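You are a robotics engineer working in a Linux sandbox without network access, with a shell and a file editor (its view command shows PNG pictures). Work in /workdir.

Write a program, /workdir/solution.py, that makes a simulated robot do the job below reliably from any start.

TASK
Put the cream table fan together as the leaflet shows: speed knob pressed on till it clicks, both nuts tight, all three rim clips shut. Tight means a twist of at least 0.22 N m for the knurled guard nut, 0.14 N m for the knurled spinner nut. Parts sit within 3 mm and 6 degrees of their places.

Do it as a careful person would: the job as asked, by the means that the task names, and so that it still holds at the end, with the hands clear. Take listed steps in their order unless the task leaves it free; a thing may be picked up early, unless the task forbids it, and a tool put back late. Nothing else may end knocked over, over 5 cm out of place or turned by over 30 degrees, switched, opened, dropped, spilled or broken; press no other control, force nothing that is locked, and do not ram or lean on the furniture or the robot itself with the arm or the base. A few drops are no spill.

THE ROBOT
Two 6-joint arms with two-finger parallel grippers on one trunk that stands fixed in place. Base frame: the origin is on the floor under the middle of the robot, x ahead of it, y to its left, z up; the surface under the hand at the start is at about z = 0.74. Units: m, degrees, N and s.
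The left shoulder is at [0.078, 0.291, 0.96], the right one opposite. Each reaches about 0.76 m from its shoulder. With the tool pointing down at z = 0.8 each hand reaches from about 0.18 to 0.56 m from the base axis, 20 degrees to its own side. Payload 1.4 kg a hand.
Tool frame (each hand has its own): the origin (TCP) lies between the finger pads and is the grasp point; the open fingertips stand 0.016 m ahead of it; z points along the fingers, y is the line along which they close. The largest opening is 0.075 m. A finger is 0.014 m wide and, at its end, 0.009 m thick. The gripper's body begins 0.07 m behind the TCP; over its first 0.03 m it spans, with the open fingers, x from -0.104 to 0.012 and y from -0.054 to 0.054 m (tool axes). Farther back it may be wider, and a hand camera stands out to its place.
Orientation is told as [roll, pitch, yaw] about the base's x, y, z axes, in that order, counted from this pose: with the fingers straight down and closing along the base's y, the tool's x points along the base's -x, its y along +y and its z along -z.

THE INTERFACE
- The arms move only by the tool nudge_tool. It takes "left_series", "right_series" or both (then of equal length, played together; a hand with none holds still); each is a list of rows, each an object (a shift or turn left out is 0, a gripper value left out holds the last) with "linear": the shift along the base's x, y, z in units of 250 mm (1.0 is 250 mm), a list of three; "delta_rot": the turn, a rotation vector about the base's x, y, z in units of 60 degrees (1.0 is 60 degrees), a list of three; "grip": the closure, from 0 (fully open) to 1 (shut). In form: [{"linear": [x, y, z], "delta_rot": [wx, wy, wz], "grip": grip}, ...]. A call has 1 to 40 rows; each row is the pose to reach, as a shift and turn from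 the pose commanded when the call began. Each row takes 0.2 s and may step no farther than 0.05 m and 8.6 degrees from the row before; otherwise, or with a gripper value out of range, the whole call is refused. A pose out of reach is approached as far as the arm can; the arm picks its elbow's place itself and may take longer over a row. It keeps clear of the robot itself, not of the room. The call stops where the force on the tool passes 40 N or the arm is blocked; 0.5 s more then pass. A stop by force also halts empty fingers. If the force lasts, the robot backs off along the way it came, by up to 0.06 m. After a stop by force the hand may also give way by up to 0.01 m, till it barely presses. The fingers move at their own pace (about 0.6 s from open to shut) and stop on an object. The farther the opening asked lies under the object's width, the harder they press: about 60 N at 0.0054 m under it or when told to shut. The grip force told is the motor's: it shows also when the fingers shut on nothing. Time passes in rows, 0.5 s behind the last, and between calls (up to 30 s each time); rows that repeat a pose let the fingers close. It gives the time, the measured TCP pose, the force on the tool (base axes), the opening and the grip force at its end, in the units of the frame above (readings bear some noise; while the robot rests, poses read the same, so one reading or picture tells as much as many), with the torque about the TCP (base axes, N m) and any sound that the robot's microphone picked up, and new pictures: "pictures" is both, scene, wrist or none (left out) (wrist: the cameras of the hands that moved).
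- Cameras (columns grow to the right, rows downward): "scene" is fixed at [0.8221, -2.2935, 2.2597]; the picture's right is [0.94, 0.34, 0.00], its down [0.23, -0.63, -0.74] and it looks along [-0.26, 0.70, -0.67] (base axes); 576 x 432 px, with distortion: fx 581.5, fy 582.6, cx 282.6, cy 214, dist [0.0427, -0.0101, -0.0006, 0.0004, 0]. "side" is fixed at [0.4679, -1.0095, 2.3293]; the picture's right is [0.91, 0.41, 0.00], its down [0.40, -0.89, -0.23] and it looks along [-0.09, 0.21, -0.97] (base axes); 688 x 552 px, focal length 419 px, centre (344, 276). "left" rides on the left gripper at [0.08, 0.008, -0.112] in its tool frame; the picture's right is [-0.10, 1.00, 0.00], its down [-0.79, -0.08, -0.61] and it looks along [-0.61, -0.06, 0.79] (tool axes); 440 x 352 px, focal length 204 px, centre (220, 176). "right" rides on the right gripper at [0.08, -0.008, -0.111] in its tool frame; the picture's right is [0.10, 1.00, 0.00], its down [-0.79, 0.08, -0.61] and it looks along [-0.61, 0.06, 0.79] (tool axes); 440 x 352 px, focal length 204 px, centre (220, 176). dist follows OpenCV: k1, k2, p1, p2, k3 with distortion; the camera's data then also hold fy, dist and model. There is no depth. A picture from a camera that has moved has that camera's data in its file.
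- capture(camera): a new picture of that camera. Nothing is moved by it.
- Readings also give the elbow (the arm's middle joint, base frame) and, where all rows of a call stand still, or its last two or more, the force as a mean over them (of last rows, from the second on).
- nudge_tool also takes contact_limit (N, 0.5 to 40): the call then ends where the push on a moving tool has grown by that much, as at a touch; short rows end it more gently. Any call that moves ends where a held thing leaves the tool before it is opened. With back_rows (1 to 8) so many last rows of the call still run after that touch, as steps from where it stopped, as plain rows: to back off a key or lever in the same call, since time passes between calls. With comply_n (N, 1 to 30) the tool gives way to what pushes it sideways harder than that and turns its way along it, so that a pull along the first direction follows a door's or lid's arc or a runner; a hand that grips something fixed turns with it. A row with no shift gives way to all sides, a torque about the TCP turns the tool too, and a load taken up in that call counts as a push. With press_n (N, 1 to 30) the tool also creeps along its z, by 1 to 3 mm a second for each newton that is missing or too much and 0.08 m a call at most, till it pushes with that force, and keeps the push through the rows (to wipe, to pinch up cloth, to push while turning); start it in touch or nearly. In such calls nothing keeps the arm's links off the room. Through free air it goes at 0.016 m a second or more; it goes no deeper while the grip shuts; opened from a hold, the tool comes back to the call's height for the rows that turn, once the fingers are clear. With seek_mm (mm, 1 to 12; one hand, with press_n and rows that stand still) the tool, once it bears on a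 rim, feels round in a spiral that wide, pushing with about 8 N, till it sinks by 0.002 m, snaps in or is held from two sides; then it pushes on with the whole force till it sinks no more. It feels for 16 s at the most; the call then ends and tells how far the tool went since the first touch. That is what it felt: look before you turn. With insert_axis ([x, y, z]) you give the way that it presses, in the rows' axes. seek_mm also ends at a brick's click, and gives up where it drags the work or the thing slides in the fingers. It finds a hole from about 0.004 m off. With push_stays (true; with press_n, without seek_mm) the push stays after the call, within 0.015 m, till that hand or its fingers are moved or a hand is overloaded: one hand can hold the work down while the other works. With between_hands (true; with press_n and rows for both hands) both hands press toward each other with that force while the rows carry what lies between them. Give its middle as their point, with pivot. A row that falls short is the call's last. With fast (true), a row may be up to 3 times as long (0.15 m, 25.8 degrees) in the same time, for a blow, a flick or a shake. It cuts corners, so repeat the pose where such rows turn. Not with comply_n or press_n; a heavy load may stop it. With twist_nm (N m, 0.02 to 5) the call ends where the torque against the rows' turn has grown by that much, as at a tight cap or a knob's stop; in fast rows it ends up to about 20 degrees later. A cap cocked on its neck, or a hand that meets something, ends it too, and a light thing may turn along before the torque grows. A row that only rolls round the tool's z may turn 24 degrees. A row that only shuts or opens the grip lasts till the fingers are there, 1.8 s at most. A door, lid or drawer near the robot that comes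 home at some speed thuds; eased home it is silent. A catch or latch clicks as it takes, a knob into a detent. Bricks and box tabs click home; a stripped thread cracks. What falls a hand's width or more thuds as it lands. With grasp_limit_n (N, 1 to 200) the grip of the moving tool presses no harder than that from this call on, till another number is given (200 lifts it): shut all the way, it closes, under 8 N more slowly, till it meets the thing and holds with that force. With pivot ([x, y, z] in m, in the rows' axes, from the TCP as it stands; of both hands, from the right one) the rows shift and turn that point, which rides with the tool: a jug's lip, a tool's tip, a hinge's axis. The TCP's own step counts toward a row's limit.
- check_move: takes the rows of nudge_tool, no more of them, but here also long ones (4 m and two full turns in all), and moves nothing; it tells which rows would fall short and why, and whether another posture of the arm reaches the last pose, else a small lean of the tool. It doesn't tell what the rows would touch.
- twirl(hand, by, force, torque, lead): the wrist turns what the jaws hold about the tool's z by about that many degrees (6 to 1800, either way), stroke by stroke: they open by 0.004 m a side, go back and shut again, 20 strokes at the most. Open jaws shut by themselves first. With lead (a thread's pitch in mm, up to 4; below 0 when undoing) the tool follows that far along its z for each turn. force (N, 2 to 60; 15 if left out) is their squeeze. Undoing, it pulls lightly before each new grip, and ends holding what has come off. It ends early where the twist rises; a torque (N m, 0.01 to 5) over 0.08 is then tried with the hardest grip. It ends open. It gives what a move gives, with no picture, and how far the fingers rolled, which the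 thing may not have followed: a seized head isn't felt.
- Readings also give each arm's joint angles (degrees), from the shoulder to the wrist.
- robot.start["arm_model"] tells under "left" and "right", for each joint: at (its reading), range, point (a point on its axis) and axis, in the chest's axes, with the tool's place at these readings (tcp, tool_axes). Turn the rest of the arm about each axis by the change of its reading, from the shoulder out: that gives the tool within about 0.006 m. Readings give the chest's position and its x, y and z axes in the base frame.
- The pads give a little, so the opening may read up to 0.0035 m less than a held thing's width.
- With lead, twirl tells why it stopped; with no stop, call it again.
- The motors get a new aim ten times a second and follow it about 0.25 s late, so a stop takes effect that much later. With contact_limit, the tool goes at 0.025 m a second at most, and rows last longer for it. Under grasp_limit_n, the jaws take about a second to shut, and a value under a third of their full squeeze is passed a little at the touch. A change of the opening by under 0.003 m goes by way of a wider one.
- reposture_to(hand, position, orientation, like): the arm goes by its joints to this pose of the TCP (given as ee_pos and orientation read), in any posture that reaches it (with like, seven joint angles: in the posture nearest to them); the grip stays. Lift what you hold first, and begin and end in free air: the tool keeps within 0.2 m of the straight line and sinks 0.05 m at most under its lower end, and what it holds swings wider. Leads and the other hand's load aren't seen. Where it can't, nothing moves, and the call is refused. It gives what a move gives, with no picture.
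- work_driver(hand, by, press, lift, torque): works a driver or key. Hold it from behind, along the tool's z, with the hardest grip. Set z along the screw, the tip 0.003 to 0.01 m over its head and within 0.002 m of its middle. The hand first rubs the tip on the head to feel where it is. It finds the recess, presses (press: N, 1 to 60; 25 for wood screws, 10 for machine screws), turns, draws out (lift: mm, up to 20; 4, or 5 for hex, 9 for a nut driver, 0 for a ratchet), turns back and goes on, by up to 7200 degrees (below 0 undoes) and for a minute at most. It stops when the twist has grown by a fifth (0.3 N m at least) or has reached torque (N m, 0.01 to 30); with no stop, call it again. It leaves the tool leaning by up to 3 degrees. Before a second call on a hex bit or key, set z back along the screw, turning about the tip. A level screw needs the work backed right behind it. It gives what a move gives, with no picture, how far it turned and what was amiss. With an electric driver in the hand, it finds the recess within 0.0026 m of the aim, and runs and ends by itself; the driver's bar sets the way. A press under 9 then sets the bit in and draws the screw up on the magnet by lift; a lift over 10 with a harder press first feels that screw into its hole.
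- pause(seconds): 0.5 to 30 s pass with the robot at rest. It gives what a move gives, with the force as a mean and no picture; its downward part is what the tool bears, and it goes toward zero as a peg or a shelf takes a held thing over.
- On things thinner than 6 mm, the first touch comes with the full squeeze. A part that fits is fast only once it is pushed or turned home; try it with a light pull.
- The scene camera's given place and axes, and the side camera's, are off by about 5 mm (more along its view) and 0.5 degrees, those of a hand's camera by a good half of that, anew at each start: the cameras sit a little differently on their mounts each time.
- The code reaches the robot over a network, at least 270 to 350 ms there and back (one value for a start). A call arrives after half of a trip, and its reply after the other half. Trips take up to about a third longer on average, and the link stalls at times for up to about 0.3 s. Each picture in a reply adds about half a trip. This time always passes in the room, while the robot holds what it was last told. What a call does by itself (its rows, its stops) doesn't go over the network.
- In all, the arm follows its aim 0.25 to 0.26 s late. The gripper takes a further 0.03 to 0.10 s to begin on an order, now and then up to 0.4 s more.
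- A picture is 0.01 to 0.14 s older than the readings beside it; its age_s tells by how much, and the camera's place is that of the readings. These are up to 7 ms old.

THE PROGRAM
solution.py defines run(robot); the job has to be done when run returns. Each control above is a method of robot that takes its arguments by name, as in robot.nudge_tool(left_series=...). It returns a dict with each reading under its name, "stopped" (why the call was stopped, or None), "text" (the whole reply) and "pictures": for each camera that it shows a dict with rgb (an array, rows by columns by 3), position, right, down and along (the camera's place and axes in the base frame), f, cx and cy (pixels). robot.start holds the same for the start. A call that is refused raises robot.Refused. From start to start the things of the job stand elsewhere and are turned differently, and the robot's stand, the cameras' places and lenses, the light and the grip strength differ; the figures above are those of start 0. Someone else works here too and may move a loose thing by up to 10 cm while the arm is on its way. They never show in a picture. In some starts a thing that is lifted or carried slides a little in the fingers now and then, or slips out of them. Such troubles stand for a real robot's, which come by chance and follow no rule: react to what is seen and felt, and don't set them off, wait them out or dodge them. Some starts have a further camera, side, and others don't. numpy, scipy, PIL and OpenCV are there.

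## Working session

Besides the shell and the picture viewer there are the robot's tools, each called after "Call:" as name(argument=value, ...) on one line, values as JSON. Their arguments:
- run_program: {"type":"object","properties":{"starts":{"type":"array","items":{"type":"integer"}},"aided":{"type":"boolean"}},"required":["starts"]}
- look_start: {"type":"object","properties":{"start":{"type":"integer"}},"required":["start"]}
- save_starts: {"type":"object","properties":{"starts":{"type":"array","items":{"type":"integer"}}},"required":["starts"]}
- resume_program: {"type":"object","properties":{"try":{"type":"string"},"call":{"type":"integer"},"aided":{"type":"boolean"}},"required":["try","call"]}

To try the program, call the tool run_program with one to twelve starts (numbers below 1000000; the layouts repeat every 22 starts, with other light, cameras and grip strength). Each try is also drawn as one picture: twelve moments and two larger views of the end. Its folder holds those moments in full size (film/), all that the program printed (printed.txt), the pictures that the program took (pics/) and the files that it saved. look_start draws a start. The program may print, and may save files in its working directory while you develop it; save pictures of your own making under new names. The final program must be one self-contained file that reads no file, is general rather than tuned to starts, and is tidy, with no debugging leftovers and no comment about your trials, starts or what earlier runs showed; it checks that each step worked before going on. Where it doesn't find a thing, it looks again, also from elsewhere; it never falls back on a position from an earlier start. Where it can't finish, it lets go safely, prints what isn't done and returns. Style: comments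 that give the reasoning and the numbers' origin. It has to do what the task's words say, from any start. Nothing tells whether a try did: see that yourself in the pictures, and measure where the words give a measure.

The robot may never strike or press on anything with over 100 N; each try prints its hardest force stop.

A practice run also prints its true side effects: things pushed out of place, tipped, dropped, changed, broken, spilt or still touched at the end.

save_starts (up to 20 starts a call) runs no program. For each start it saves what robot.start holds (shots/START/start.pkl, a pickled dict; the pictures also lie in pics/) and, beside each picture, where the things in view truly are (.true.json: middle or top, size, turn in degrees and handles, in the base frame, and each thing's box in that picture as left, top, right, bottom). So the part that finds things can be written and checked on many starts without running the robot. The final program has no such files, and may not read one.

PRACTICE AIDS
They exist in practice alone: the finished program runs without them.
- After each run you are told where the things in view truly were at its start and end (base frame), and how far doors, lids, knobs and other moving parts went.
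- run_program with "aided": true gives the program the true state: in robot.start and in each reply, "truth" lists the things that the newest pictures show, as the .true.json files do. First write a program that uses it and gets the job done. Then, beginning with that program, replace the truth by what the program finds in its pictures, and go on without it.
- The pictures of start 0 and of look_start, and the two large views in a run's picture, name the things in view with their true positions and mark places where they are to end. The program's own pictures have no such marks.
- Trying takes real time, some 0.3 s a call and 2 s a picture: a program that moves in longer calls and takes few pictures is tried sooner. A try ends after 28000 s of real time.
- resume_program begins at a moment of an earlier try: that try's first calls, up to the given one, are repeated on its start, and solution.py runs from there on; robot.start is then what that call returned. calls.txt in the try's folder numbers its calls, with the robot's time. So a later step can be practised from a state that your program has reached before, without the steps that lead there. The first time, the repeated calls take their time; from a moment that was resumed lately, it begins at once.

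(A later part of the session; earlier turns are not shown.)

```bash
cd /workdir; cat src/a_base.py src/b_calib.py
```

```text
from functools import lru_cache

import cv2
import numpy as np
import scipy.sparse as sparse
from scipy.spatial import cKDTree
from scipy.spatial.distance import cdist
from scipy.spatial.transform import Rotation

HANDS = ("left", "right")
UP = np.array([0.0, 0.0, 1.0])
TABLE = 0.74                        # height of the bench, from the task
DOWN = np.diag([-1.0, 1.0, -1.0])   # tool axes at orientation [0, 0, 0]
OPEN = 0.075                        # widest opening of the fingers
REAL_JOINTS = [0, 1, 3, 4, 5, 6]    # the readings list a third joint that does not move


class Trouble(Exception):
    """A step that cannot be done."""


# ---------------------------------------------------------------- geometry

def norm(v):
    return np.linalg.norm(v, axis=-1)


def unit(v):
    return np.asarray(v) / np.maximum(norm(v), 1e-12)[..., None]


def turn(rotvec):
    """Rotation matrices of rotation vectors (radians)."""
    rotvec = np.asarray(rotvec, float)
    return Rotation.from_rotvec(rotvec.reshape(-1, 3)).as_matrix().reshape(rotvec.shape + (3,))


def rotvec(R):
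    return Rotation.from_matrix(np.reshape(R, (-1, 3, 3))).as_rotvec().reshape(np.shape(R)[:-1])


def about(axis, degrees):
    return turn(np.radians(degrees)[..., None] * np.asarray(axis, float))


def spin(degrees):
    return about(UP, np.asarray(degrees, float))


def inverse(R):
    return np.swapaxes(R, -1, -2)


def apply(R, v):
    return np.einsum("...ij,...j->...i", R, v)


def wrap(degrees, period=360.0):
    return (degrees + period / 2) % period - period / 2


def bearing(v):
    v = np.asarray(v)
    return np.degrees(np.arctan2(v[..., 1], v[..., 0]))


def heading(degrees):
    a = np.radians(degrees)
    return np.stack([np.cos(a), np.sin(a), np.zeros_like(a)], -1)


def angle_about(axis, u, v):
    """Signed angle (radians) that takes u to v round the axis."""
    return np.arctan2(np.cross(u, v) @ axis, (u * v).sum(-1) - (u @ axis) * (v @ axis))


def relative(frame, pose):
    """A pose, told in a frame."""
    return frame[1].T @ (pose[0] - frame[0]), frame[1].T @ pose[1]


def compose(frame, pose):
    return frame[0] + apply(frame[1], pose[0]), frame[1] @ pose[1]


def raised(pose, height):
    return pose[0] + height * UP, pose[1]


def grid(*axes):
    """All combinations of the axes' values, as one flat array for each axis."""
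    return [values.ravel() for values in np.meshgrid(*axes, indexing="ij")]


def tool(azimuth, lean, roll=0.0):
    """Tool axes: fingers leaning from straight down towards an azimuth, then rolled."""
    return spin(azimuth) @ about([0, -1, 0], np.asarray(lean, float)) @ DOWN @ spin(roll)


# ---------------------------------------------------------------- arms

class Chain:
    """Geometry of a six-joint arm, given at the joint angles `home`."""

    def __init__(self, home, limits, points, axes, tcp, frame):
        self.home, self.limits, self.points, self.axes, self.tcp, self.frame = home, limits, points, axes, tcp, frame

    def moved(self, shift, R):
        return Chain(self.home, self.limits, self.points @ R.T + shift, self.axes @ R.T,
                     R @ self.tcp + shift, R @ self.frame)

    def forward(self, q):
        """TCP, tool axes, and each joint's point and axis, for any stack of joint angles."""
        R, t = np.broadcast_to(np.eye(3), q.shape[:-1] + (3, 3)), np.zeros(q.shape[:-1] + (3,))
        points, axes = [], []
        for i in range(6):
            points.append(R @ self.points[i] + t)
            axes.append(R @ self.axes[i])
            R = R @ turn((q[..., i] - self.home[i])[..., None] * self.axes[i])
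            t = points[-1] - R @ self.points[i]
        return R @ self.tcp + t, R @ self.frame, np.stack(points, -2), np.stack(axes, -2)

    def solve(self, p, R):
        """Joint angles (elbow up) for any stack of poses; NaN where out of reach.

        Joints 2 to 4 are parallel and joints 5 and 6 meet in a point that lies in the
        arm's plane, so the angles follow one after the other."""
        P, A = self.points, self.axes
        normal, z0 = A[1], self.frame[:, 2]
        wrist0 = P[5] + A[5] * ((P[4] - P[5]) @ A[5])
        wrist = p + R @ (self.frame.T @ (wrist0 - self.tcp))
        d1 = angle_about(A[0], np.cross(normal, UP), wrist - P[0])
        undo = turn(-d1[..., None] * A[0])
        wrist, R = apply(undo, wrist - P[0]) + P[0], undo @ R
        side = np.sign(np.cross(normal, z0) @ A[4])
        pitch = angle_about(normal, A[4], side * np.cross(normal, R[..., 2]))
        pitched = turn(pitch[..., None] * normal)
        R = inverse(pitched) @ R
        d5 = angle_about(A[4], z0, R[..., 2])
        d6 = angle_about(A[5], self.frame[:, 0], apply(turn(-d5[..., None] * A[4]), R[..., 0]))
        span = wrist + pitched @ (P[3] - wrist0) - P[1]
        upper, fore = P[2] - P[1], P[3] - P[2]
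        bend = (norm(span) ** 2 - upper @ upper - fore @ fore) / (2 * norm(upper) * norm(fore))
        d3 = np.arccos(np.clip(bend, -1, 1)) - angle_about(normal, upper, fore)
        d2 = angle_about(normal, upper + turn(d3[..., None] * normal) @ fore, span)
        q = self.home + np.stack([d1, d2, d3, pitch - d2 - d3, d5, d6], -1)
        middle = self.limits.mean(1)
        q = middle + wrap(q - middle, 2 * np.pi)
        return np.where((np.abs(bend) < 1)[..., None], q, np.nan)


class Arm:
    """One arm: its readings, and the errors that separate them from the truth."""

    # Rough masses (kg) of the links behind joints 2 to 6; they only shape the sag,
    # whose size is calibrated.
    MASSES = (1.3, 0.9, 0.4, 0.4, 0.7)
    # The errors: 6 joint zeros (rad); the camera's shift (m) and turn (rad) on its mount; the sag
    # of joints 2 to 4 (rad per N m); the shoulder's shift and turn on the trunk.
    EXPECTED = np.r_[np.zeros(12), np.radians([0.05, 0.13, 0.33]), np.zeros(6)]
    SPREAD = np.r_[np.radians([2, 0.5, 0.5, 2, 2, 2]), [0.004] * 3, np.radians([0.25] * 3),
                   np.radians([0.015, 0.05, 0.08]), [0.0015] * 3, np.radians([0.3] * 3)]
    # Play in the gears (rad): the upright first joint trails its motor, the wrist
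    # joints hang to the side that gravity pulls them to.
    TRAIL = np.radians(0.11)
    HANG = np.radians([0, 0, 0, 0.2, 0.25, 0])
    # N m per rad by which a joint's command lies beyond it, from the force that is read in pushes.
    SPRINGS = np.array([80.0, 80.0, 80.0, 10.0, 10.0, 10.0])

    def __init__(self, start, name):
        model = start["arm_model"][name]
        self.name = name
        self.side = 1 if name == "left" else -1
        self.told = Chain(np.radians(model["at"])[REAL_JOINTS], np.radians(model["range"])[REAL_JOINTS],
                          np.array(model["point"])[REAL_JOINTS], unit(np.array(model["axis"])[REAL_JOINTS]),
                          np.array(model["tcp"]), turn(rotvec(np.array(model["tool_axes"]).T))
                          ).moved(np.array(start["chest position"]), np.array(start["chest axes"]).T)
        self.levelled = self.told       # the same arm, once the trunk's own lean is known
        self.q = self.told.home.copy()  # joint readings
        self.trailing = 0.0             # side of the first joint's play, -1 to 1
        self.set_errors(self.EXPECTED)

    def set_errors(self, errors):
        self.errors = errors.copy()
        self.shoulder = self.levelled.points[0]
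        R = turn(errors[18:21])
        chain = self.levelled.moved(errors[15:18] + self.shoulder - R @ self.shoulder, R)
        self.forward, self.solve = chain.forward, chain.solve

    def margin(self, q):
        """Degrees by which true joint angles keep from the nearest limit (-99 where out of reach).

        The straight arm is a limit too: each mm of reach that is left counts as 1.5 degrees."""
        P, A = self.told.points, self.told.axes
        upper, fore = P[2] - P[1], P[3] - P[2]
        bend = q[..., 2] - self.told.home[2] + angle_about(A[1], upper, fore)
        reach = 1500 * (norm(upper) + norm(fore)) * (1 - np.cos(bend / 2))
        q = q - self.errors[:6]
        room = np.degrees(np.minimum(q - self.told.limits[:, 0], self.told.limits[:, 1] - q))
        return np.nan_to_num(np.minimum(room.min(-1), reach), nan=-99.0)

    def weight(self, q):
        """Torque of gravity about each joint."""
        _, R, P, A = self.told.forward(q)
        middles = ((P[..., 1, :] + P[..., 2, :]) / 2, (P[..., 2, :] + P[..., 3, :]) / 2,
                   P[..., 3, :], P[..., 4, :], P[..., 5, :] + 0.03 * R[..., 2])
        torque = np.zeros(q.shape)
        for link, (middle, mass) in enumerate(zip(middles, self.MASSES), 1):
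            moment = np.cross(middle[..., None, :] - P, -9.8 * mass * UP)
            torque[..., :link + 1] += (moment * A).sum(-1)[..., :link + 1]
        return torque

    def strain(self, q):
        """How far the joints' commands must lie beyond q for the fingertips to push straight down with 1 N."""
        p, R, P, A = self.forward(q)
        return -np.cross(A, (p + 0.016 * R[..., 2])[..., None, :] - P)[..., 2] / self.SPRINGS

    def bias(self, q, trailing):
        """What the true joint angles have beyond the readings q."""
        torque = self.weight(q)
        bias = self.errors[:6] + self.HANG * np.tanh(torque / 0.1)
        bias[..., 0] -= self.TRAIL * trailing
        bias[..., 1:4] += self.errors[12:15] * torque[..., 1:4]
        return bias

    def correct(self, q, trailing, p, R):
        """True pose of something on the hand that is read at p, R."""
        p0, R0 = self.told.forward(q)[:2]
        p1, R1 = self.forward(q + self.bias(q, trailing))[:2]
        return p1 + R1 @ R0.T @ (p - p0), R1 @ R0.T @ R

    def note(self, reply):
        """Take over the readings of a reply."""
        axes = Rotation.from_euler("xyz", reply[self.name + "_orientation"], degrees=True).as_matrix() @ DOWN
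        self.read = np.array(reply[self.name + "_ee_pos"]), axes
        q = np.radians(reply[self.name + "_joint angles"])[REAL_JOINTS]
        finer = self.told.solve(*self.read)     # the pose is told more finely than the angles
        if np.abs(finer - q).max() < 0.02:
            q = finer
        self.trailing = float(np.clip(self.trailing + (q[0] - self.q[0]) / self.TRAIL, -1, 1))
        self.q = q
        self.width = reply[self.name + "_grip_width"]
        self.gripping = reply[self.name + "_grasp_force"] > 5

    def pose(self):
        """True pose of the tool."""
        return self.correct(self.q, self.trailing, *self.read)

    def joints(self):
        """True joint angles."""
        return self.q + self.bias(self.q, self.trailing)

    def reading_for(self, q):
        """The poses that are read when the true joint angles are q."""
        near = q - self.bias(q - self.errors[:6], self.trailing)
        return self.told.forward(q - self.bias(near, self.trailing))[:2]


# ---------------------------------------------------------------- cameras

class View:
    """A picture of a hand's camera, with the camera's true place."""

    def __init__(self, arm, picture, other):
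        self.arm, self.q, self.trailing = arm, arm.q.copy(), arm.trailing
        self.width, self.read_tool = arm.width, arm.read
        self.others = hand_solids(other.pose(), other.width)
        self.rgb = np.asarray(picture["rgb"])[..., :3]
        self.f = picture["f"]
        # The data count from a pixel's corner, the arrays from its middle.
        self.centre = np.array([picture["cx"], picture["cy"]]) - 0.5
        axes = np.array([picture["right"], picture["down"], picture["along"]]).T
        self.read = np.array(picture["position"], float), turn(rotvec(axes))
        self.p, self.R = self.modelled()
        self._levels = self._covered = None

    def modelled(self):
        """The camera's place as the arm's readings and errors give it."""
        p, R = self.arm.correct(self.q, self.trailing, *self.read)
        hand = R @ self.read[1].T @ self.read_tool[1]
        return p + hand @ self.arm.errors[6:9], turn(hand @ self.arm.errors[9:12]) @ R

    def tool(self):
        """The tool's pose that goes with the camera's place."""
        p, R = self.arm.correct(self.q, self.trailing, *self.read_tool)
        eye, axes = self.modelled()
        return self.p + self.R @ axes.T @ (p - eye), self.R @ axes.T @ R

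    def levels(self):
        if self._levels is None:
            self._levels = cv2.GaussianBlur(self.rgb.astype(np.float32), (0, 0), 0.5)
        return self._levels

    def covered(self):
        if self._covered is None:
            self._covered = gripper_mask(self, 2)
        return self._covered

    def project(self, points):
        local = (points - self.p) @ self.R
        return self.f * local[..., :2] / np.maximum(local[..., 2:], 1e-3) + self.centre

    def rays(self, pixels):
        flat = (np.asarray(pixels, float) - self.centre) / self.f
        return unit(np.concatenate([flat, np.ones_like(flat[..., :1])], -1) @ self.R.T)

    def on_plane(self, pixels, z):
        rays = self.rays(pixels)
        return self.p + rays * ((z - self.p[2]) / rays[..., 2:])


# ---------------------------------------------------------------- calibration
# The readings lie degrees off the truth, mostly by constant errors of the joints' zeros.
# These are found by asking that every spot of the room that several pictures show be one
# point in space (a bundle adjustment).

def find_spots(view):
    """Store the picture's SIFT spots, leaving out the gripper, which rides with the camera."""
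    mask = (~gripper_mask(view, 8)).astype(np.uint8)
    grey = cv2.cvtColor(view.rgb, cv2.COLOR_RGB2GRAY)
    spots, looks = cv2.SIFT_create(1500, contrastThreshold=0.012).detectAndCompute(grey, mask)
    if looks is None:
        spots, looks = [], np.ones((0, 128), np.float32)
    # OpenCV's doubled first octave shifts the spots by a quarter pixel.
    view.spots = (np.array([s.pt for s in spots]).reshape(-1, 2) - 0.25 - view.centre) / view.f
    view.looks = np.sqrt(looks / looks.sum(1, keepdims=True))


def match_spots(a, b, slack):
    """Index pairs of spots that look alike and whose rays meet within the slack (rad)."""
    if min(len(a.spots), len(b.spots)) < 10 or a.R[:, 2] @ b.R[:, 2] < 0.3:
        return []
    likeness = a.looks @ b.looks.T
    first, best = np.arange(len(likeness)), likeness.argmax(1)
    two = np.sqrt(np.maximum(2 + 2 * np.partition(-likeness, 1, axis=1)[:, :2], 0))
    good = (two[:, 0] < 0.8 * two[:, 1]) & (likeness.argmax(0)[best] == first)
    i, j = first[good], best[good]
    ray_a, ray_b = (v.rays(v.spots[k] * v.f + v.centre) for v, k in ((a, i), (b, j)))
    line = unit(b.p - a.p)
    off = np.abs((np.cross(line, ray_a) * ray_b).sum(1))
    good = off < slack * np.maximum(norm(np.cross(line, ray_a)), norm(np.cross(line, ray_b)))
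    i, j = i[good], j[good]
    if slack > 0.05:    # too loose to sort out false pairs: these must agree among themselves
        if len(i) < 14:
            return []
        agree = cv2.findEssentialMat(a.spots[i], b.spots[j], np.eye(3), cv2.RANSAC, 0.99, 0.8 / a.f)[1]
        if agree is None or agree.sum() < 14:
            return []
        i, j = i[agree[:, 0] > 0], j[agree[:, 0] > 0]
    return list(zip(i, j))


def link_spots(views, slack):
    """Points in space, and for each sighting its view, its point and its place in the picture."""
    parent = {}

    def root(key):
        while parent.setdefault(key, key) != key:
            key = parent[key]
        return key

    for a in range(len(views)):
        for b in range(a):
            for i, j in match_spots(views[a], views[b], slack):
                parent[root((a, i))] = root((b, j))
    tracks = {}
    for key in list(parent):
        tracks.setdefault(root(key), []).append(key)
    points, sightings = [], []
    for track in tracks.values():
        if len({v for v, _ in track}) < len(track):
            continue
        eyes = np.array([views[v].p for v, _ in track])
        rays = unit(np.array([views[v].R @ np.r_[views[v].spots[i], 1] for v, i in track]))
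        across = np.eye(3) - rays[:, :, None] * rays[:, None, :]
        point = np.linalg.solve(across.sum(0) + 1e-9 * np.eye(3), apply(across, eyes).sum(0))
        depth = ((point - eyes) * rays).sum(1)
        if depth.min() > 0.12 and depth.max() < 5 and (norm(apply(across, point - eyes)) / depth).max() < slack:
            sightings += [(v, len(points), *views[v].spots[i]) for v, i in track]
            points.append(point)
    return np.array(points), np.array(sightings)


def adjust(arms, views, points, sightings, tolerances):
    """Gauss-Newton on the arms' errors, the cameras' places and the points.

    The tolerance (pixels) beyond which a sighting loses its weight shrinks round by round."""
    seen_in, seen = sightings[:, 0].astype(int), sightings[:, 1].astype(int)
    count, f = len(views), views[0].f
    first_point, first_error = 6 * count, 6 * count + 3 * len(points)
    kinds = len(Arm.SPREAD)
    size = first_error + kinds * len(arms)
    # What the model cannot explain of a camera's place: about 0.7 mm and 0.12 degrees.
    trust = 1 / np.r_[[0.0007] * 3, np.radians([0.12] * 3)]

    def misfit(view):
        p, R = view.modelled()
        return trust * np.r_[view.p - p, rotvec(view.R @ R.T)]

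    for tolerance in tolerances:
        axes = np.array([v.R for v in views])[seen_in]
        offset = points[seen] - np.array([v.p for v in views])[seen_in]
        local = apply(inverse(axes), offset)
        depth = np.maximum(local[:, 2:], 0.02)
        residual = f * (local[:, :2] / depth - sightings[:, 2:])
        weight = 1 / (0.4 * np.sqrt(1 + (norm(residual) / tolerance) ** 2))    # spots are good to 0.4 px
        slope = np.concatenate([np.broadcast_to(np.eye(2), (len(local), 2, 2)),
                                -(local[:, :2] / depth)[..., None]], 2)
        by_point = (f * weight / depth[:, 0])[:, None, None] * slope @ inverse(axes)
        values = np.concatenate([-by_point, np.cross(by_point, offset[:, None]), by_point], 2)
        columns = np.c_[6 * seen_in[:, None] + np.arange(6), first_point + 3 * seen[:, None] + np.arange(3)]
        blocks = [sparse.csr_matrix((values.ravel(), np.repeat(columns, 2, 0).ravel(),
                                     9 * np.arange(2 * len(local) + 1)), (2 * len(local), size))]
        residuals = [(residual * weight[:, None]).ravel()]
        for k, view in enumerate(views):
            base = first_error + kinds * arms.index(view.arm)
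            block = sparse.lil_matrix((6, size))
            block[:, 6 * k:6 * k + 6] = np.diag(trust)
            block[:, base:base + kinds] = -trust[:, None] * camera_slopes(view)
            blocks.append(block)
            residuals.append(misfit(view))
        for k, arm in enumerate(arms):
            blocks.append(sparse.diags(1 / arm.SPREAD, first_error + kinds * k, (kinds, size)))
            residuals.append((arm.errors - arm.EXPECTED) / arm.SPREAD)
        J = sparse.vstack(blocks).tocsr()
        step = -solve_with_points(J.T @ J + 10 * sparse.identity(size), J.T @ np.concatenate(residuals),
                                  first_point, first_error)
        for view, change in zip(views, step[:first_point].reshape(-1, 6)):
            view.p, view.R = view.p + change[:3], turn(change[3:]) @ view.R
        points += step[first_point:first_error].reshape(-1, 3)
        for arm, change in zip(arms, step[first_error:].reshape(-1, kinds)):
            arm.set_errors(arm.errors + change)
    return norm(residual)


def solve_with_points(H, g, first, end):
    """Solve H x = g, where the unknowns from first to end are points that only tie to the others."""
    H = H.tocsr()
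    rest = np.r_[:first, end:H.shape[0]]
    own = H[first:end, first:end].tobsr((3, 3))
    own.data = np.linalg.inv(own.data)
    tie = H[rest][:, first:end]
    passed = tie @ own
    x = np.zeros(len(g))
    x[rest] = np.linalg.solve((H[rest][:, rest] - passed @ tie.T).toarray(), g[rest] - passed @ g[first:end])
    x[first:end] = own @ (g[first:end] - tie.T @ x[rest])
    return x


def camera_slopes(view):
    """How each of the arm's errors shifts and turns the camera."""
    _, hand, points, axes = view.arm.forward(view.q + view.arm.errors[:6])
    slopes = np.zeros((6, len(Arm.SPREAD)))
    slopes[:, :6] = np.c_[np.cross(axes, view.p - points), axes].T
    slopes[:3, 6:9] = slopes[3:, 9:12] = hand
    slopes[:, 12:15] = slopes[:, 1:4] * view.arm.weight(view.q)[1:4]
    slopes[:, 15:] = np.eye(6)
    slopes[:3, 18:] = np.cross(np.eye(3), view.p - view.arm.shoulder).T
    return slopes


def calibrate(arms, views, rough):
    """Fit the arms' errors to the views; returns the points of the room that were found."""
    for view in views:
        if not hasattr(view, "spots"):
            find_spots(view)
    # At first the cameras may be 6 degrees off each; after that a pair of rays must nearly meet.
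    rounds = [(0.2, np.geomspace(15, 0.8, 10))] * rough + [(0.012, np.geomspace(1.5, 0.5, 5))]
    for slack, tolerances in rounds:
        points, sightings = link_spots(views, slack)
        if len(points) < 100:
            raise Trouble("the pictures have too little in common to calibrate the arms")
        misses = adjust(arms, views, points, sightings, tolerances)
    return points[np.bincount(sightings[misses < 0.8, 1].astype(int), minlength=len(points)) >= 3]


def fit_plane(points, tolerances, stiffness=0.0):
    """Slopes and height at x = y = 0 of the near-level plane that most of the points lie in."""
    A = np.c_[points[:, :2], np.ones(len(points))]
    plane = np.array([0, 0, np.median(points[:, 2])])
    for tolerance in tolerances:
        weight = 1 / (1 + ((A @ plane - points[:, 2]) / tolerance) ** 2) ** 2
        plane = np.linalg.solve(A.T @ (A * weight[:, None]) + np.diag([stiffness, stiffness, 0]),
                                A.T @ (weight * points[:, 2]))
    return plane


def level(arms, views, plane, height):
    """Turn the robot and its views so that a plane becomes level, at a given height; returns the move.

    The trunk itself leans by a degree or so, which no reading and no joint's zero tells."""
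    R = turn(np.cross(unit(np.r_[-plane[:2], 1]), UP))
    chest = np.array([0, 0, 0.96])
    shift = chest - R @ chest
    if height is not None:
        shift[2] = height - (R @ [0, 0, plane[2]])[2]
    for arm in arms:
        arm.levelled = arm.levelled.moved(shift, R)
        arm.set_errors(arm.errors)
    for view in views:
        view.p, view.R = R @ view.p + shift, R @ view.R
    return shift, R
```

```bash
cd /workdir; cat src/c_move.py src/d_fit.py src/d_tint.py
```

```text
# ---------------------------------------------------------------- clearance

# Cross-sections of a finger: tool z, least and greatest x, thickness (from the task's
# figures and from the outline that one hand's camera sees of the other).
FINGER = np.array([[0.016, -0.008, 0.007, 0.006], [0.008, -0.015, 0.008, 0.009], [0.0, -0.021, 0.008, 0.010],
                   [-0.012, -0.031, 0.009, 0.014], [-0.025, -0.043, 0.009, 0.020], [-0.04, -0.058, 0.010, 0.030],
                   [-0.053, -0.092, 0.011, 0.038], [-0.066, -0.095, 0.012, 0.038]])
FINGER_POINTS = np.array([[x, y, z] for z, x0, x1, thick in FINGER for y in (0.0, thick)
                          for x in np.linspace(x0, x1, 2 + int((x1 - x0) / 0.014))])
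# Balls (x, y, z, radius) round the gripper's body, its motor, the camera and the camera's stalk.
HAND_BALLS = np.array([[x, y, -0.078, 0.017] for x in (-0.088, -0.06, -0.032, -0.004) for y in (-0.039, -0.013, 0.013, 0.039)]
                      + [[-0.044, 0, z, 0.031] for z in (-0.105, -0.135, -0.165)]
                      + [[0.088, y, -0.12, 0.016] for y in (-0.007, 0.007)]
                      + [[x, 0, -0.121, 0.012] for x in (0.02, 0.04, 0.06)])
FINGER_COUNT = 2 * len(FINGER_POINTS)


def arm_balls(arm, q, width):
    """Centres and radii of balls that cover the fingers (first), the hand and the arm."""
    p, R, P, _ = arm.forward(q)
    finger = FINGER_POINTS + [0, width / 2, 0]
    local = np.r_[finger, finger * [1, -1, 1], HAND_BALLS[:, :3]]
    along = np.linspace(0, 1, 6)[:, None]
    centres = np.concatenate([p[..., None, :] + local @ inverse(R), P[..., 4:5, :],
                              P[..., 3:4, :] * (1 - along) + P[..., 2:3, :] * along], -2)
    return centres, np.r_[np.zeros(FINGER_COUNT), HAND_BALLS[:, 3], 0.04, [0.045] * 6]


def tube(inner, outer, low, high, centre=(0.0, 0.0)):
    """Distance function of an upright tube; with an inner radius of 0 it is a full cylinder."""
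    def distance(points):
        radius = norm(points[..., :2] - centre)
        out = np.maximum(radius - outer, inner - radius) if inner else radius - outer
        up = np.maximum(points[..., 2] - high, low - points[..., 2])
        return np.hypot(np.maximum(out, 0), np.maximum(up, 0)) + np.minimum(np.maximum(out, up), 0)
    return distance


def box(centre, half, R=np.eye(3)):
    """Distance function of a box."""
    def distance(points):
        out = np.abs((points - centre) @ R) - half
        return norm(np.maximum(out, 0)) + np.minimum(out.max(-1), 0)
    return distance


def clearance(obstacles, centres, radii):
    gap = np.full(centres.shape[:-2], 1.0)
    for distance in obstacles:
        gap = np.minimum(gap, (distance(centres) - radii).min(-1))
    return gap


def blend(start, end, shares):
    """Poses on the straight way between two poses."""
    (p0, R0), (p1, R1) = start, end
    shares = np.asarray(shares, float)[:, None]
    return p0 + shares * (p1 - p0), turn(shares * rotvec(R1 @ R0.T)) @ R0


# ---------------------------------------------------------------- motion

STIFFNESS = 600.0   # N per m by which the command lies beyond what the hand touches
NO_LEAD = np.zeros(3), np.eye(3)


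class Body:
    """The robot's controls, in true poses."""

    def __init__(self, robot):
        self.robot = robot
        self.arms = [Arm(robot.start, name) for name in HANDS]
        self.left, self.right = self.arms
        self.sounds = ""    # what the microphone has picked up
        self.take(robot.start)
        for arm in self.arms:
            arm.aim = arm.read      # the pose commanded last, from which a call's rows count

    def other(self, arm):
        return self.left if arm is self.right else self.right

    def take(self, reply):
        for arm in self.arms:
            arm.note(reply)
        self.sounds += reply.get("heard") or ""
        return reply

    def look(self, arm):
        return View(arm, self.robot.capture(camera=arm.name)["pictures"][arm.name], self.other(arm))

    def play(self, arm, p, R, width=None, **options):
        """Command a series of poses, given as they are read."""
        rows = [{"linear": (shift / 0.25).tolist(), "delta_rot": (np.degrees(swing) / 60).tolist()}
                for shift, swing in zip(p - arm.aim[0], rotvec(R @ arm.aim[1].T))]
        if width is not None:
            for row in rows:
                row["grip"] = float(np.clip(1 - width / OPEN, 0, 1))
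        try:
            reply = self.take(self.robot.nudge_tool(**{arm.name + "_series": rows}, **options))
        except self.robot.Refused as why:
            raise Trouble(f"a move of the {arm.name} hand was refused: {why}")
        # After a stop or a press the robot goes on from where the hand is.
        arm.aim = arm.read if reply["stopped"] or "press_n" in options else (p[-1], R[-1])
        return reply

    def stay(self, arm, rows, **options):
        """Play rows that stand still."""
        return self.play(arm, np.array([arm.aim[0]] * rows), np.array([arm.aim[1]] * rows), **options)

    def lag(self, arm, push=0.0):
        """The shift and turn by which the command lies beyond the hand, with a push (N) downward added.

        Friction and a load account for a centimetre at most; any more would press on something."""
        shift, swing = arm.aim[0] - arm.read[0], rotvec(arm.aim[1] @ arm.read[1].T)
        return (shift * 0.01 / max(norm(shift), 0.01) - push / STIFFNESS * UP,
                turn(swing * 0.06 / max(norm(swing), 0.06)))

    def follow(self, arm, path, lead=NO_LEAD, push=0.0, step=0.035, swing=7.5, **options):
        """Follow a dense path of true joint angles, easing in and out; returns the last reply.

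        lead: a shift and turn by which the command is to run ahead of the path.
        push: N with which fingertips that are in touch bear down. The wrist is far softer than the
              arm, so a command that merely lay lower would push sideways as much as down."""
        p, R = arm.reading_for(path + push * arm.strain(path))
        p, R = np.r_[[arm.aim[0]], p + lead[0]], np.r_[[arm.aim[1]], lead[1] @ R]
        cost = np.maximum(norm(np.diff(p, axis=0)) / step, np.degrees(norm(rotvec(R[1:] @ inverse(R[:-1])))) / swing)
        cost = np.r_[0, np.cumsum(cost + 1e-9)]
        count = int(np.ceil(cost[-1])) + 1
        pace = np.r_[0.5, np.ones(count - 2), 0.5] if count > 2 else np.array([0.5, 0.5])
        places = np.interp(np.cumsum(pace) / pace.sum() * cost[-1], cost, np.arange(len(cost)))
        poses = [blend((p[k], R[k]), (p[k + 1], R[k + 1]), [place - k])
                 for place, k in zip(places, np.minimum(places.astype(int), len(p) - 2))]
        p, R = (np.concatenate(part + part[-1:]) for part in zip(*poses))
        for first in range(0, len(p), 40):
            reply = self.play(arm, p[first:first + 40], R[first:first + 40], **options)
            if reply["stopped"]:
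                break
        return reply

    def trace(self, arm, p, R, **options):
        """Go through a dense series of true poses."""
        path = arm.solve(p, R)
        if np.isnan(path).any():
            raise Trouble(f"the {arm.name} hand cannot reach {np.round(p[-1], 3)}")
        return self.follow(arm, path, **options)

    def line(self, arm, p, R=None, **options):
        """Go straight to a true pose."""
        start = arm.pose()
        return self.trace(arm, *blend(start, (p, start[1] if R is None else R), np.linspace(0, 1, 11)[1:]), **options)

    def settle(self, arm, p, R, within=0.0006, tries=6):
        """Work off what the joints' friction leaves undone of a small move; returns what is left."""
        for _ in range(tries):
            now = arm.pose()
            if norm(p - now[0]) < within and np.degrees(norm(rotvec(R @ now[1].T))) < 1000 * within:
                break
            self.line(arm, p, R, lead=self.lag(arm), step=0.01, swing=4)
        return norm(p - arm.pose()[0])

    def lean_on(self, arm, push=0.0):
        """Push down with so many N from where the hand is; with none, the hand goes slack."""
        return self.follow(arm, arm.joints()[None], push=push, step=0.005, swing=2)

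    def grip(self, arm, width, force=200.0):
        """Open the fingers to a width, or shut them (width 0) with a force."""
        return self.stay(arm, 2, width=width, grasp_limit_n=force)


# ---------------------------------------------------------------- fitting shapes to pictures

def circle(radius, z, centre=(0.0, 0.0)):
    count = 72 if radius > 0.03 else 36
    return heading(np.arange(count) * 360 / count) * radius + [*centre, z]


def lathe(*profile, centre=(0.0, 0.0)):
    return np.concatenate([circle(radius, z, centre) for radius, z in profile])


def block(x, y, z):
    return np.array([[a, b, c] for a in x for b in y for c in z])


def hull_of(pixels):
    """Indices of the convex outline, in the order in which (dy, -dx) points outward."""
    return cv2.convexHull(pixels.astype(np.float32), clockwise=False, returnPoints=False)[:, 0]


def inside(outline, pixels, grow):
    """Which pixels lie in a convex outline that is grown by so many pixels."""
    sides = unit(np.roll(outline, -1, 0) - outline)
    normals = np.c_[sides[:, 1], -sides[:, 0]]
    return (pixels @ normals.T - (outline * normals).sum(1)).max(1) < grow


def hand_solids(tool_pose, width):
    """Convex pieces of a hand: each finger in two parts, the body and the motor."""
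    finger = FINGER_POINTS + [0, width / 2, 0]
    parts = [piece * [1, side, 1] for side in (1, -1)
             for piece in (finger[finger[:, 2] > -0.045], finger[finger[:, 2] < -0.035])]
    parts += [block((-0.104, 0.012), (-0.054, 0.054), (-0.056, -0.09)),
              lathe((0.03, -0.09), (0.03, -0.2), centre=(-0.044, 0))]
    return [tool_pose[0] + part @ tool_pose[1].T for part in parts]


def gripper_mask(view, grow):
    """Pixels that the camera's own gripper covers."""
    mask = np.zeros(view.rgb.shape[:2], np.uint8)
    for solid in hand_solids(view.tool(), view.width):
        cv2.fillConvexPoly(mask, cv2.convexHull(view.project(solid).round().astype(np.int32)), 1)
    return cv2.dilate(mask, np.ones((2 * grow + 1,) * 2, np.uint8)) > 0


class Shape:
    """What a thing shows to a camera, in its own frame (z up from its foot).

    solids: convex clouds of points; the outline of their union counts.
    marks:  convex clouds that stand out from the solids by their colour.
    rings:  flat closed curves, each with what to expect of the brightness: +1 brighter inside,
            -1 darker inside, 0 either, WIRE a thin bright line."""

    def __init__(self, solids=(), marks=(), rings=()):
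        self.solids, self.marks, self.rings = list(solids), list(marks), list(rings)

    def contour(self, view, pose, covers):
        """Visible contour points (own frame), their outward normals in the picture, and their kinds."""
        place = lambda points: pose[0] + points @ pose[1].T

        def outline(points):
            pixels = view.project(points)
            return pixels[hull_of(pixels)], norm(points.mean(0) - view.p)

        in_front = lambda points: ((points - view.p) @ view.R[:, 2]).min() > 0.03
        blinds = [outline(c) for c in covers if in_front(c)]
        own = [outline(place(s)) for s in self.solids]
        found = [np.zeros((0, 6))]
        items = [(s, 0) for s in self.solids + self.marks] + self.rings
        for k, (points, kind) in enumerate(items):
            if not in_front(place(points)):
                continue
            pixels = view.project(place(points))
            order = hull_of(pixels)
            order = np.r_[order, order[0]]
            length = np.r_[0, np.cumsum(norm(np.diff(pixels[order], axis=0)))]
            at = np.arange(0.5, length[-1], max(1.5, length[-1] / 150))
            walk = lambda values, s: np.stack([np.interp(s % length[-1], length, c) for c in values[order].T], 1)
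            local = walk(points, at)
            world = place(local)
            where, tangent = view.project(world), unit(walk(pixels, at + 1) - walk(pixels, at - 1))
            keep = ((where > 4) & (where < np.array(view.rgb.shape[1::-1]) - 5)).all(1)
            keep[keep] = ~view.covered()[where[keep, 1].astype(int), where[keep, 0].astype(int)]
            for shade, depth in blinds:
                keep &= ~(inside(shade, where, 1) & (norm(world - view.p) > depth - 0.01))
            for j, (shade, depth) in enumerate(own):
                if k < len(own) and j != k:
                    keep &= ~inside(shade, where, 1)
                elif len(own) <= k < len(own) + len(self.marks):
                    keep &= ~(inside(shade, where, 1) & (norm(place(points).mean(0) - view.p) > depth + 0.004))
            found.append(np.c_[local, tangent[:, 1], -tangent[:, 0], np.full(len(at), kind)][keep])
        found = np.concatenate(found)
        return found[:, :3], found[:, 3:5], found[:, 5]


WIRE = 2


def find_edges(view, pixels, normals, kinds, reach):
    """How far along each normal the best edge lies (pixels), and how strong it is."""
    steps = np.arange(-reach - 2, reach + 2.01, 0.5)
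    spots = pixels[:, None] + steps[:, None] * normals[:, None]
    along = normals[:, None, ::-1] * [1, -1]
    profile = sum(cv2.remap(view.levels(), (spots + s * along).astype(np.float32), None, cv2.INTER_CUBIC,
                            borderMode=cv2.BORDER_REPLICATE) for s in (-0.7, 0, 0.7)) / 3
    slope = profile[:, 4:-2] - profile[:, 2:-4]
    light = profile.mean(2)
    ridge = light[:, 3:-3] - (light[:, :-6] + light[:, 6:]) / 2
    kinds = kinds[:, None]
    # A change of hue counts double: cream and the bench may be equally bright.
    mean = slope.mean(2)
    strength = np.sqrt(mean ** 2 + 4 * slope.var(2))
    strength = np.where(kinds == 0, strength, np.where(kinds == WIRE, ridge, strength * (kinds * mean < 0)))
    steps = steps[3:-3]
    peak = (strength[:, 1:-1] >= strength[:, :-2]) & (strength[:, 1:-1] > strength[:, 2:])
    worth = peak * np.sqrt(np.maximum(strength[:, 1:-1], 0)) * np.exp(-0.5 * (steps[1:-1] / reach) ** 2)
    row, best = np.arange(len(pixels)), worth.argmax(1) + 1
    a, b, c = (strength[row, best + d] for d in (-1, 0, 1))
    offset = steps[best] + 0.5 * np.clip((a - c) / np.minimum(2 * (a - 2 * b + c), -1e-6), -0.5, 0.5)
    return offset, b * (worth.max(1) > 0)


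class Fit:
    """A pose found by fit(), with the share of the visible contour that the pictures bear out."""

    def __init__(self, pose, support):
        self.pose, self.support = pose, support


EDGE = 6.0      # grey levels per pixel from which a change is an edge, not grain


def fit(shape, views, guess, doubt, reaches, covers=(), axes=np.eye(3)):
    """Move a shape from a guessed pose till its contours lie on the edges in the views.

    doubt: how far the guess may be off along the three axes (m) and about them (degrees).
    reaches: how far (pixels) edges are sought, round by round."""
    p, R = guess
    axes = np.kron(np.eye(2), axes)
    # Glare swells or shrinks a whole outline by half a pixel; each view gets a term for that.
    pull = np.eye(6 + len(views)) / 0.5 ** 2
    pull[:6, :6] = axes / np.maximum(np.r_[doubt[:3], np.radians(doubt[3:])], 1e-6) ** 2 @ axes.T
    for reach in reaches:
        slopes, offsets, strengths, owners = [], [], [], []
        for k, view in enumerate(views):
            local, normals, kinds = shape.contour(view, (p, R), list(covers) + view.others)
            if len(local) < 6:
                continue
            lever = local @ R.T
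            offset, strength = find_edges(view, view.project(p + lever), normals, kinds, reach)
            seen = (p + lever - view.p) @ view.R
            by_shift = np.c_[normals, -(normals * seen[:, :2]).sum(1) / seen[:, 2]] * (view.f / seen[:, 2:]) @ view.R.T
            slopes.append(np.c_[by_shift, np.cross(lever, by_shift), kinds != WIRE])
            offsets.append(offset)
            strengths.append(strength)
            owners.append(np.full(len(local), k))
        if not slopes:
            return Fit(guess, 0.0)
        slopes, offsets, strengths, owners = map(np.concatenate, (slopes, offsets, strengths, owners))
        J = np.c_[slopes[:, :6], slopes[:, 6:] * (owners[:, None] == np.arange(len(views)))]
        away = np.r_[p - guess[0], rotvec(R @ guess[1].T), np.zeros(len(views))]
        step = np.zeros(J.shape[1])
        for tolerance in np.geomspace(reach, reach / 4, 4):
            # Neighbouring contour points err together, so each counts as good to a pixel only.
            weight = np.clip(strengths / (2 * EDGE), 0, 1) ** 2 / (1 + ((offsets - J @ step) / tolerance) ** 2) ** 2
            step = np.linalg.solve(J.T @ (J * weight[:, None]) + pull, J.T @ (weight * offsets) - pull @ away)
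        p, R = p + step[:3], turn(step[3:6]) @ R
    good = (np.abs(offsets - J @ step) < 0.8) & (strengths > EDGE)
    return Fit((p, R), good.sum() / max(len(good), 30))     # a scrap of contour proves nothing


# ---------------------------------------------------------------- finding things by their colour

BLUE, LIGHT = np.eye(2)


def tint_at(views, points, mix, covers=()):
    """A mix of blueness and brightness at a table of points: the median over the views, NaN where none sees.

    Glare, and whatever stands higher or lower than the points, falls elsewhere in each view and drops out."""
    seen = []
    for view in views:
        logs = np.log(view.levels() + 12)       # as logarithms, to which the exposure only adds
        image = (mix[0] * (logs[..., 2] - logs[..., 0]) + mix[1] * logs.mean(2)).astype(np.float32)
        image[view.covered()] = np.nan
        for solid in list(covers) + view.others:
            if ((solid - view.p) @ view.R[:, 2]).min() > 0.03:
                cv2.fillConvexPoly(image, cv2.convexHull(view.project(solid).round().astype(np.int32)), np.nan)
        pixels = np.clip(view.project(points), -9, 9999).astype(np.float32)
        seen.append(cv2.remap(image, pixels, None, cv2.INTER_LINEAR, borderValue=np.nan))
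    seen = np.sort(seen, 0)
    count = np.isfinite(seen).sum(0, keepdims=True)
    return (np.take_along_axis(seen, (count - 1) // 2, 0) + np.take_along_axis(seen, count // 2, 0))[0] / 2


def summit(places, marks):
    """The middle of the highest peak in a series of marks; None where there is no peak."""
    best = marks.argmax()
    if marks[best] <= max(np.median(marks), 0):
        return None
    weight = np.maximum(marks - (marks[best] + np.median(marks)) / 2, 0) * (np.abs(places - places[best]) < 7)
    return float(weight @ places / weight.sum())


class Sign:
    """Level patches at one height of a thing that stand out from their surroundings by a tint."""

    CELL = 0.0025   # of the map in which they are sought: about a pixel at the distance of the bench

    def __init__(self, height, mix, patches, holes=(), limit=2.0):
        self.height, self.mix, self.patches, self.holes = height, mix, patches, holes
        self.limit = limit      # to the contrast that counts: else anything gaudy would outdo a pale part

    def stencil(self, yaw):
        """Masks of the patches, and of them together with a band round them."""
        size = max(norm(patch[:, :2]).max() for patch in self.patches)
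        band = int(np.clip(0.7 * size, 0.01, 0.02) / self.CELL)
        half = int(size / self.CELL) + band + 1
        inner = np.zeros((2 * half + 1,) * 2, np.uint8)
        for value, clouds in ((1, self.patches), (0, self.holes)):
            for cloud in clouds:
                cells = (cloud @ spin(yaw).T)[:, 1::-1] / self.CELL + half
                cv2.fillConvexPoly(inner, cv2.convexHull(cells.round().astype(np.int32)), value)
        window = cv2.dilate(inner, cv2.getStructuringElement(cv2.MORPH_ELLIPSE, (2 * band + 1,) * 2))
        return inner.astype(np.float32), window.astype(np.float32)

    def search(self, views, yaws, allowed):
        """The likeliest places on the bench, best first: likeness (up to 1) and pose of each."""
        x, y = np.meshgrid(np.arange(0.1, 0.95, self.CELL), np.arange(-0.6, 0.6, self.CELL), indexing="ij")
        feet = np.stack([x, y, np.full_like(x, TABLE)], -1)
        image = tint_at(views, feet + self.height * UP, self.mix)
        known = np.isfinite(image).astype(np.float32)
        image = self.limit * np.tanh(np.nan_to_num(image - np.nanmedian(image)) / self.limit)
        total = lambda values, mask: cv2.filter2D(values, -1, mask, borderType=cv2.BORDER_CONSTANT)
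        best, best_yaw = np.zeros(x.shape), np.zeros(x.shape)
        for yaw in yaws:
            # The correlation between the stencil and the map, over the cells that were seen.
            inner, window = self.stencil(yaw)
            count = total(known, window) + 1e-3
            share, mean = total(known, inner) / count, total(image, window) / count
            spread = total(image ** 2, window) / count - mean ** 2 + 0.05 ** 2     # a faint likeness is none
            likeness = (total(image, inner) / count - share * mean) / np.sqrt(np.maximum(share * (1 - share) * spread, 1e-6))
            likeness *= count > 0.7 * window.sum()
            best_yaw[likeness > best] = yaw
            best = np.maximum(best, likeness)
        peaks = (best == cv2.dilate(best, np.ones((11, 11)))) & (best > 0.3)
        peaks[peaks] = allowed(feet[peaks])
        return [(best[peaks][k], (feet[peaks][k], spin(best_yaw[peaks][k]))) for k in np.argsort(-best[peaks])]
```

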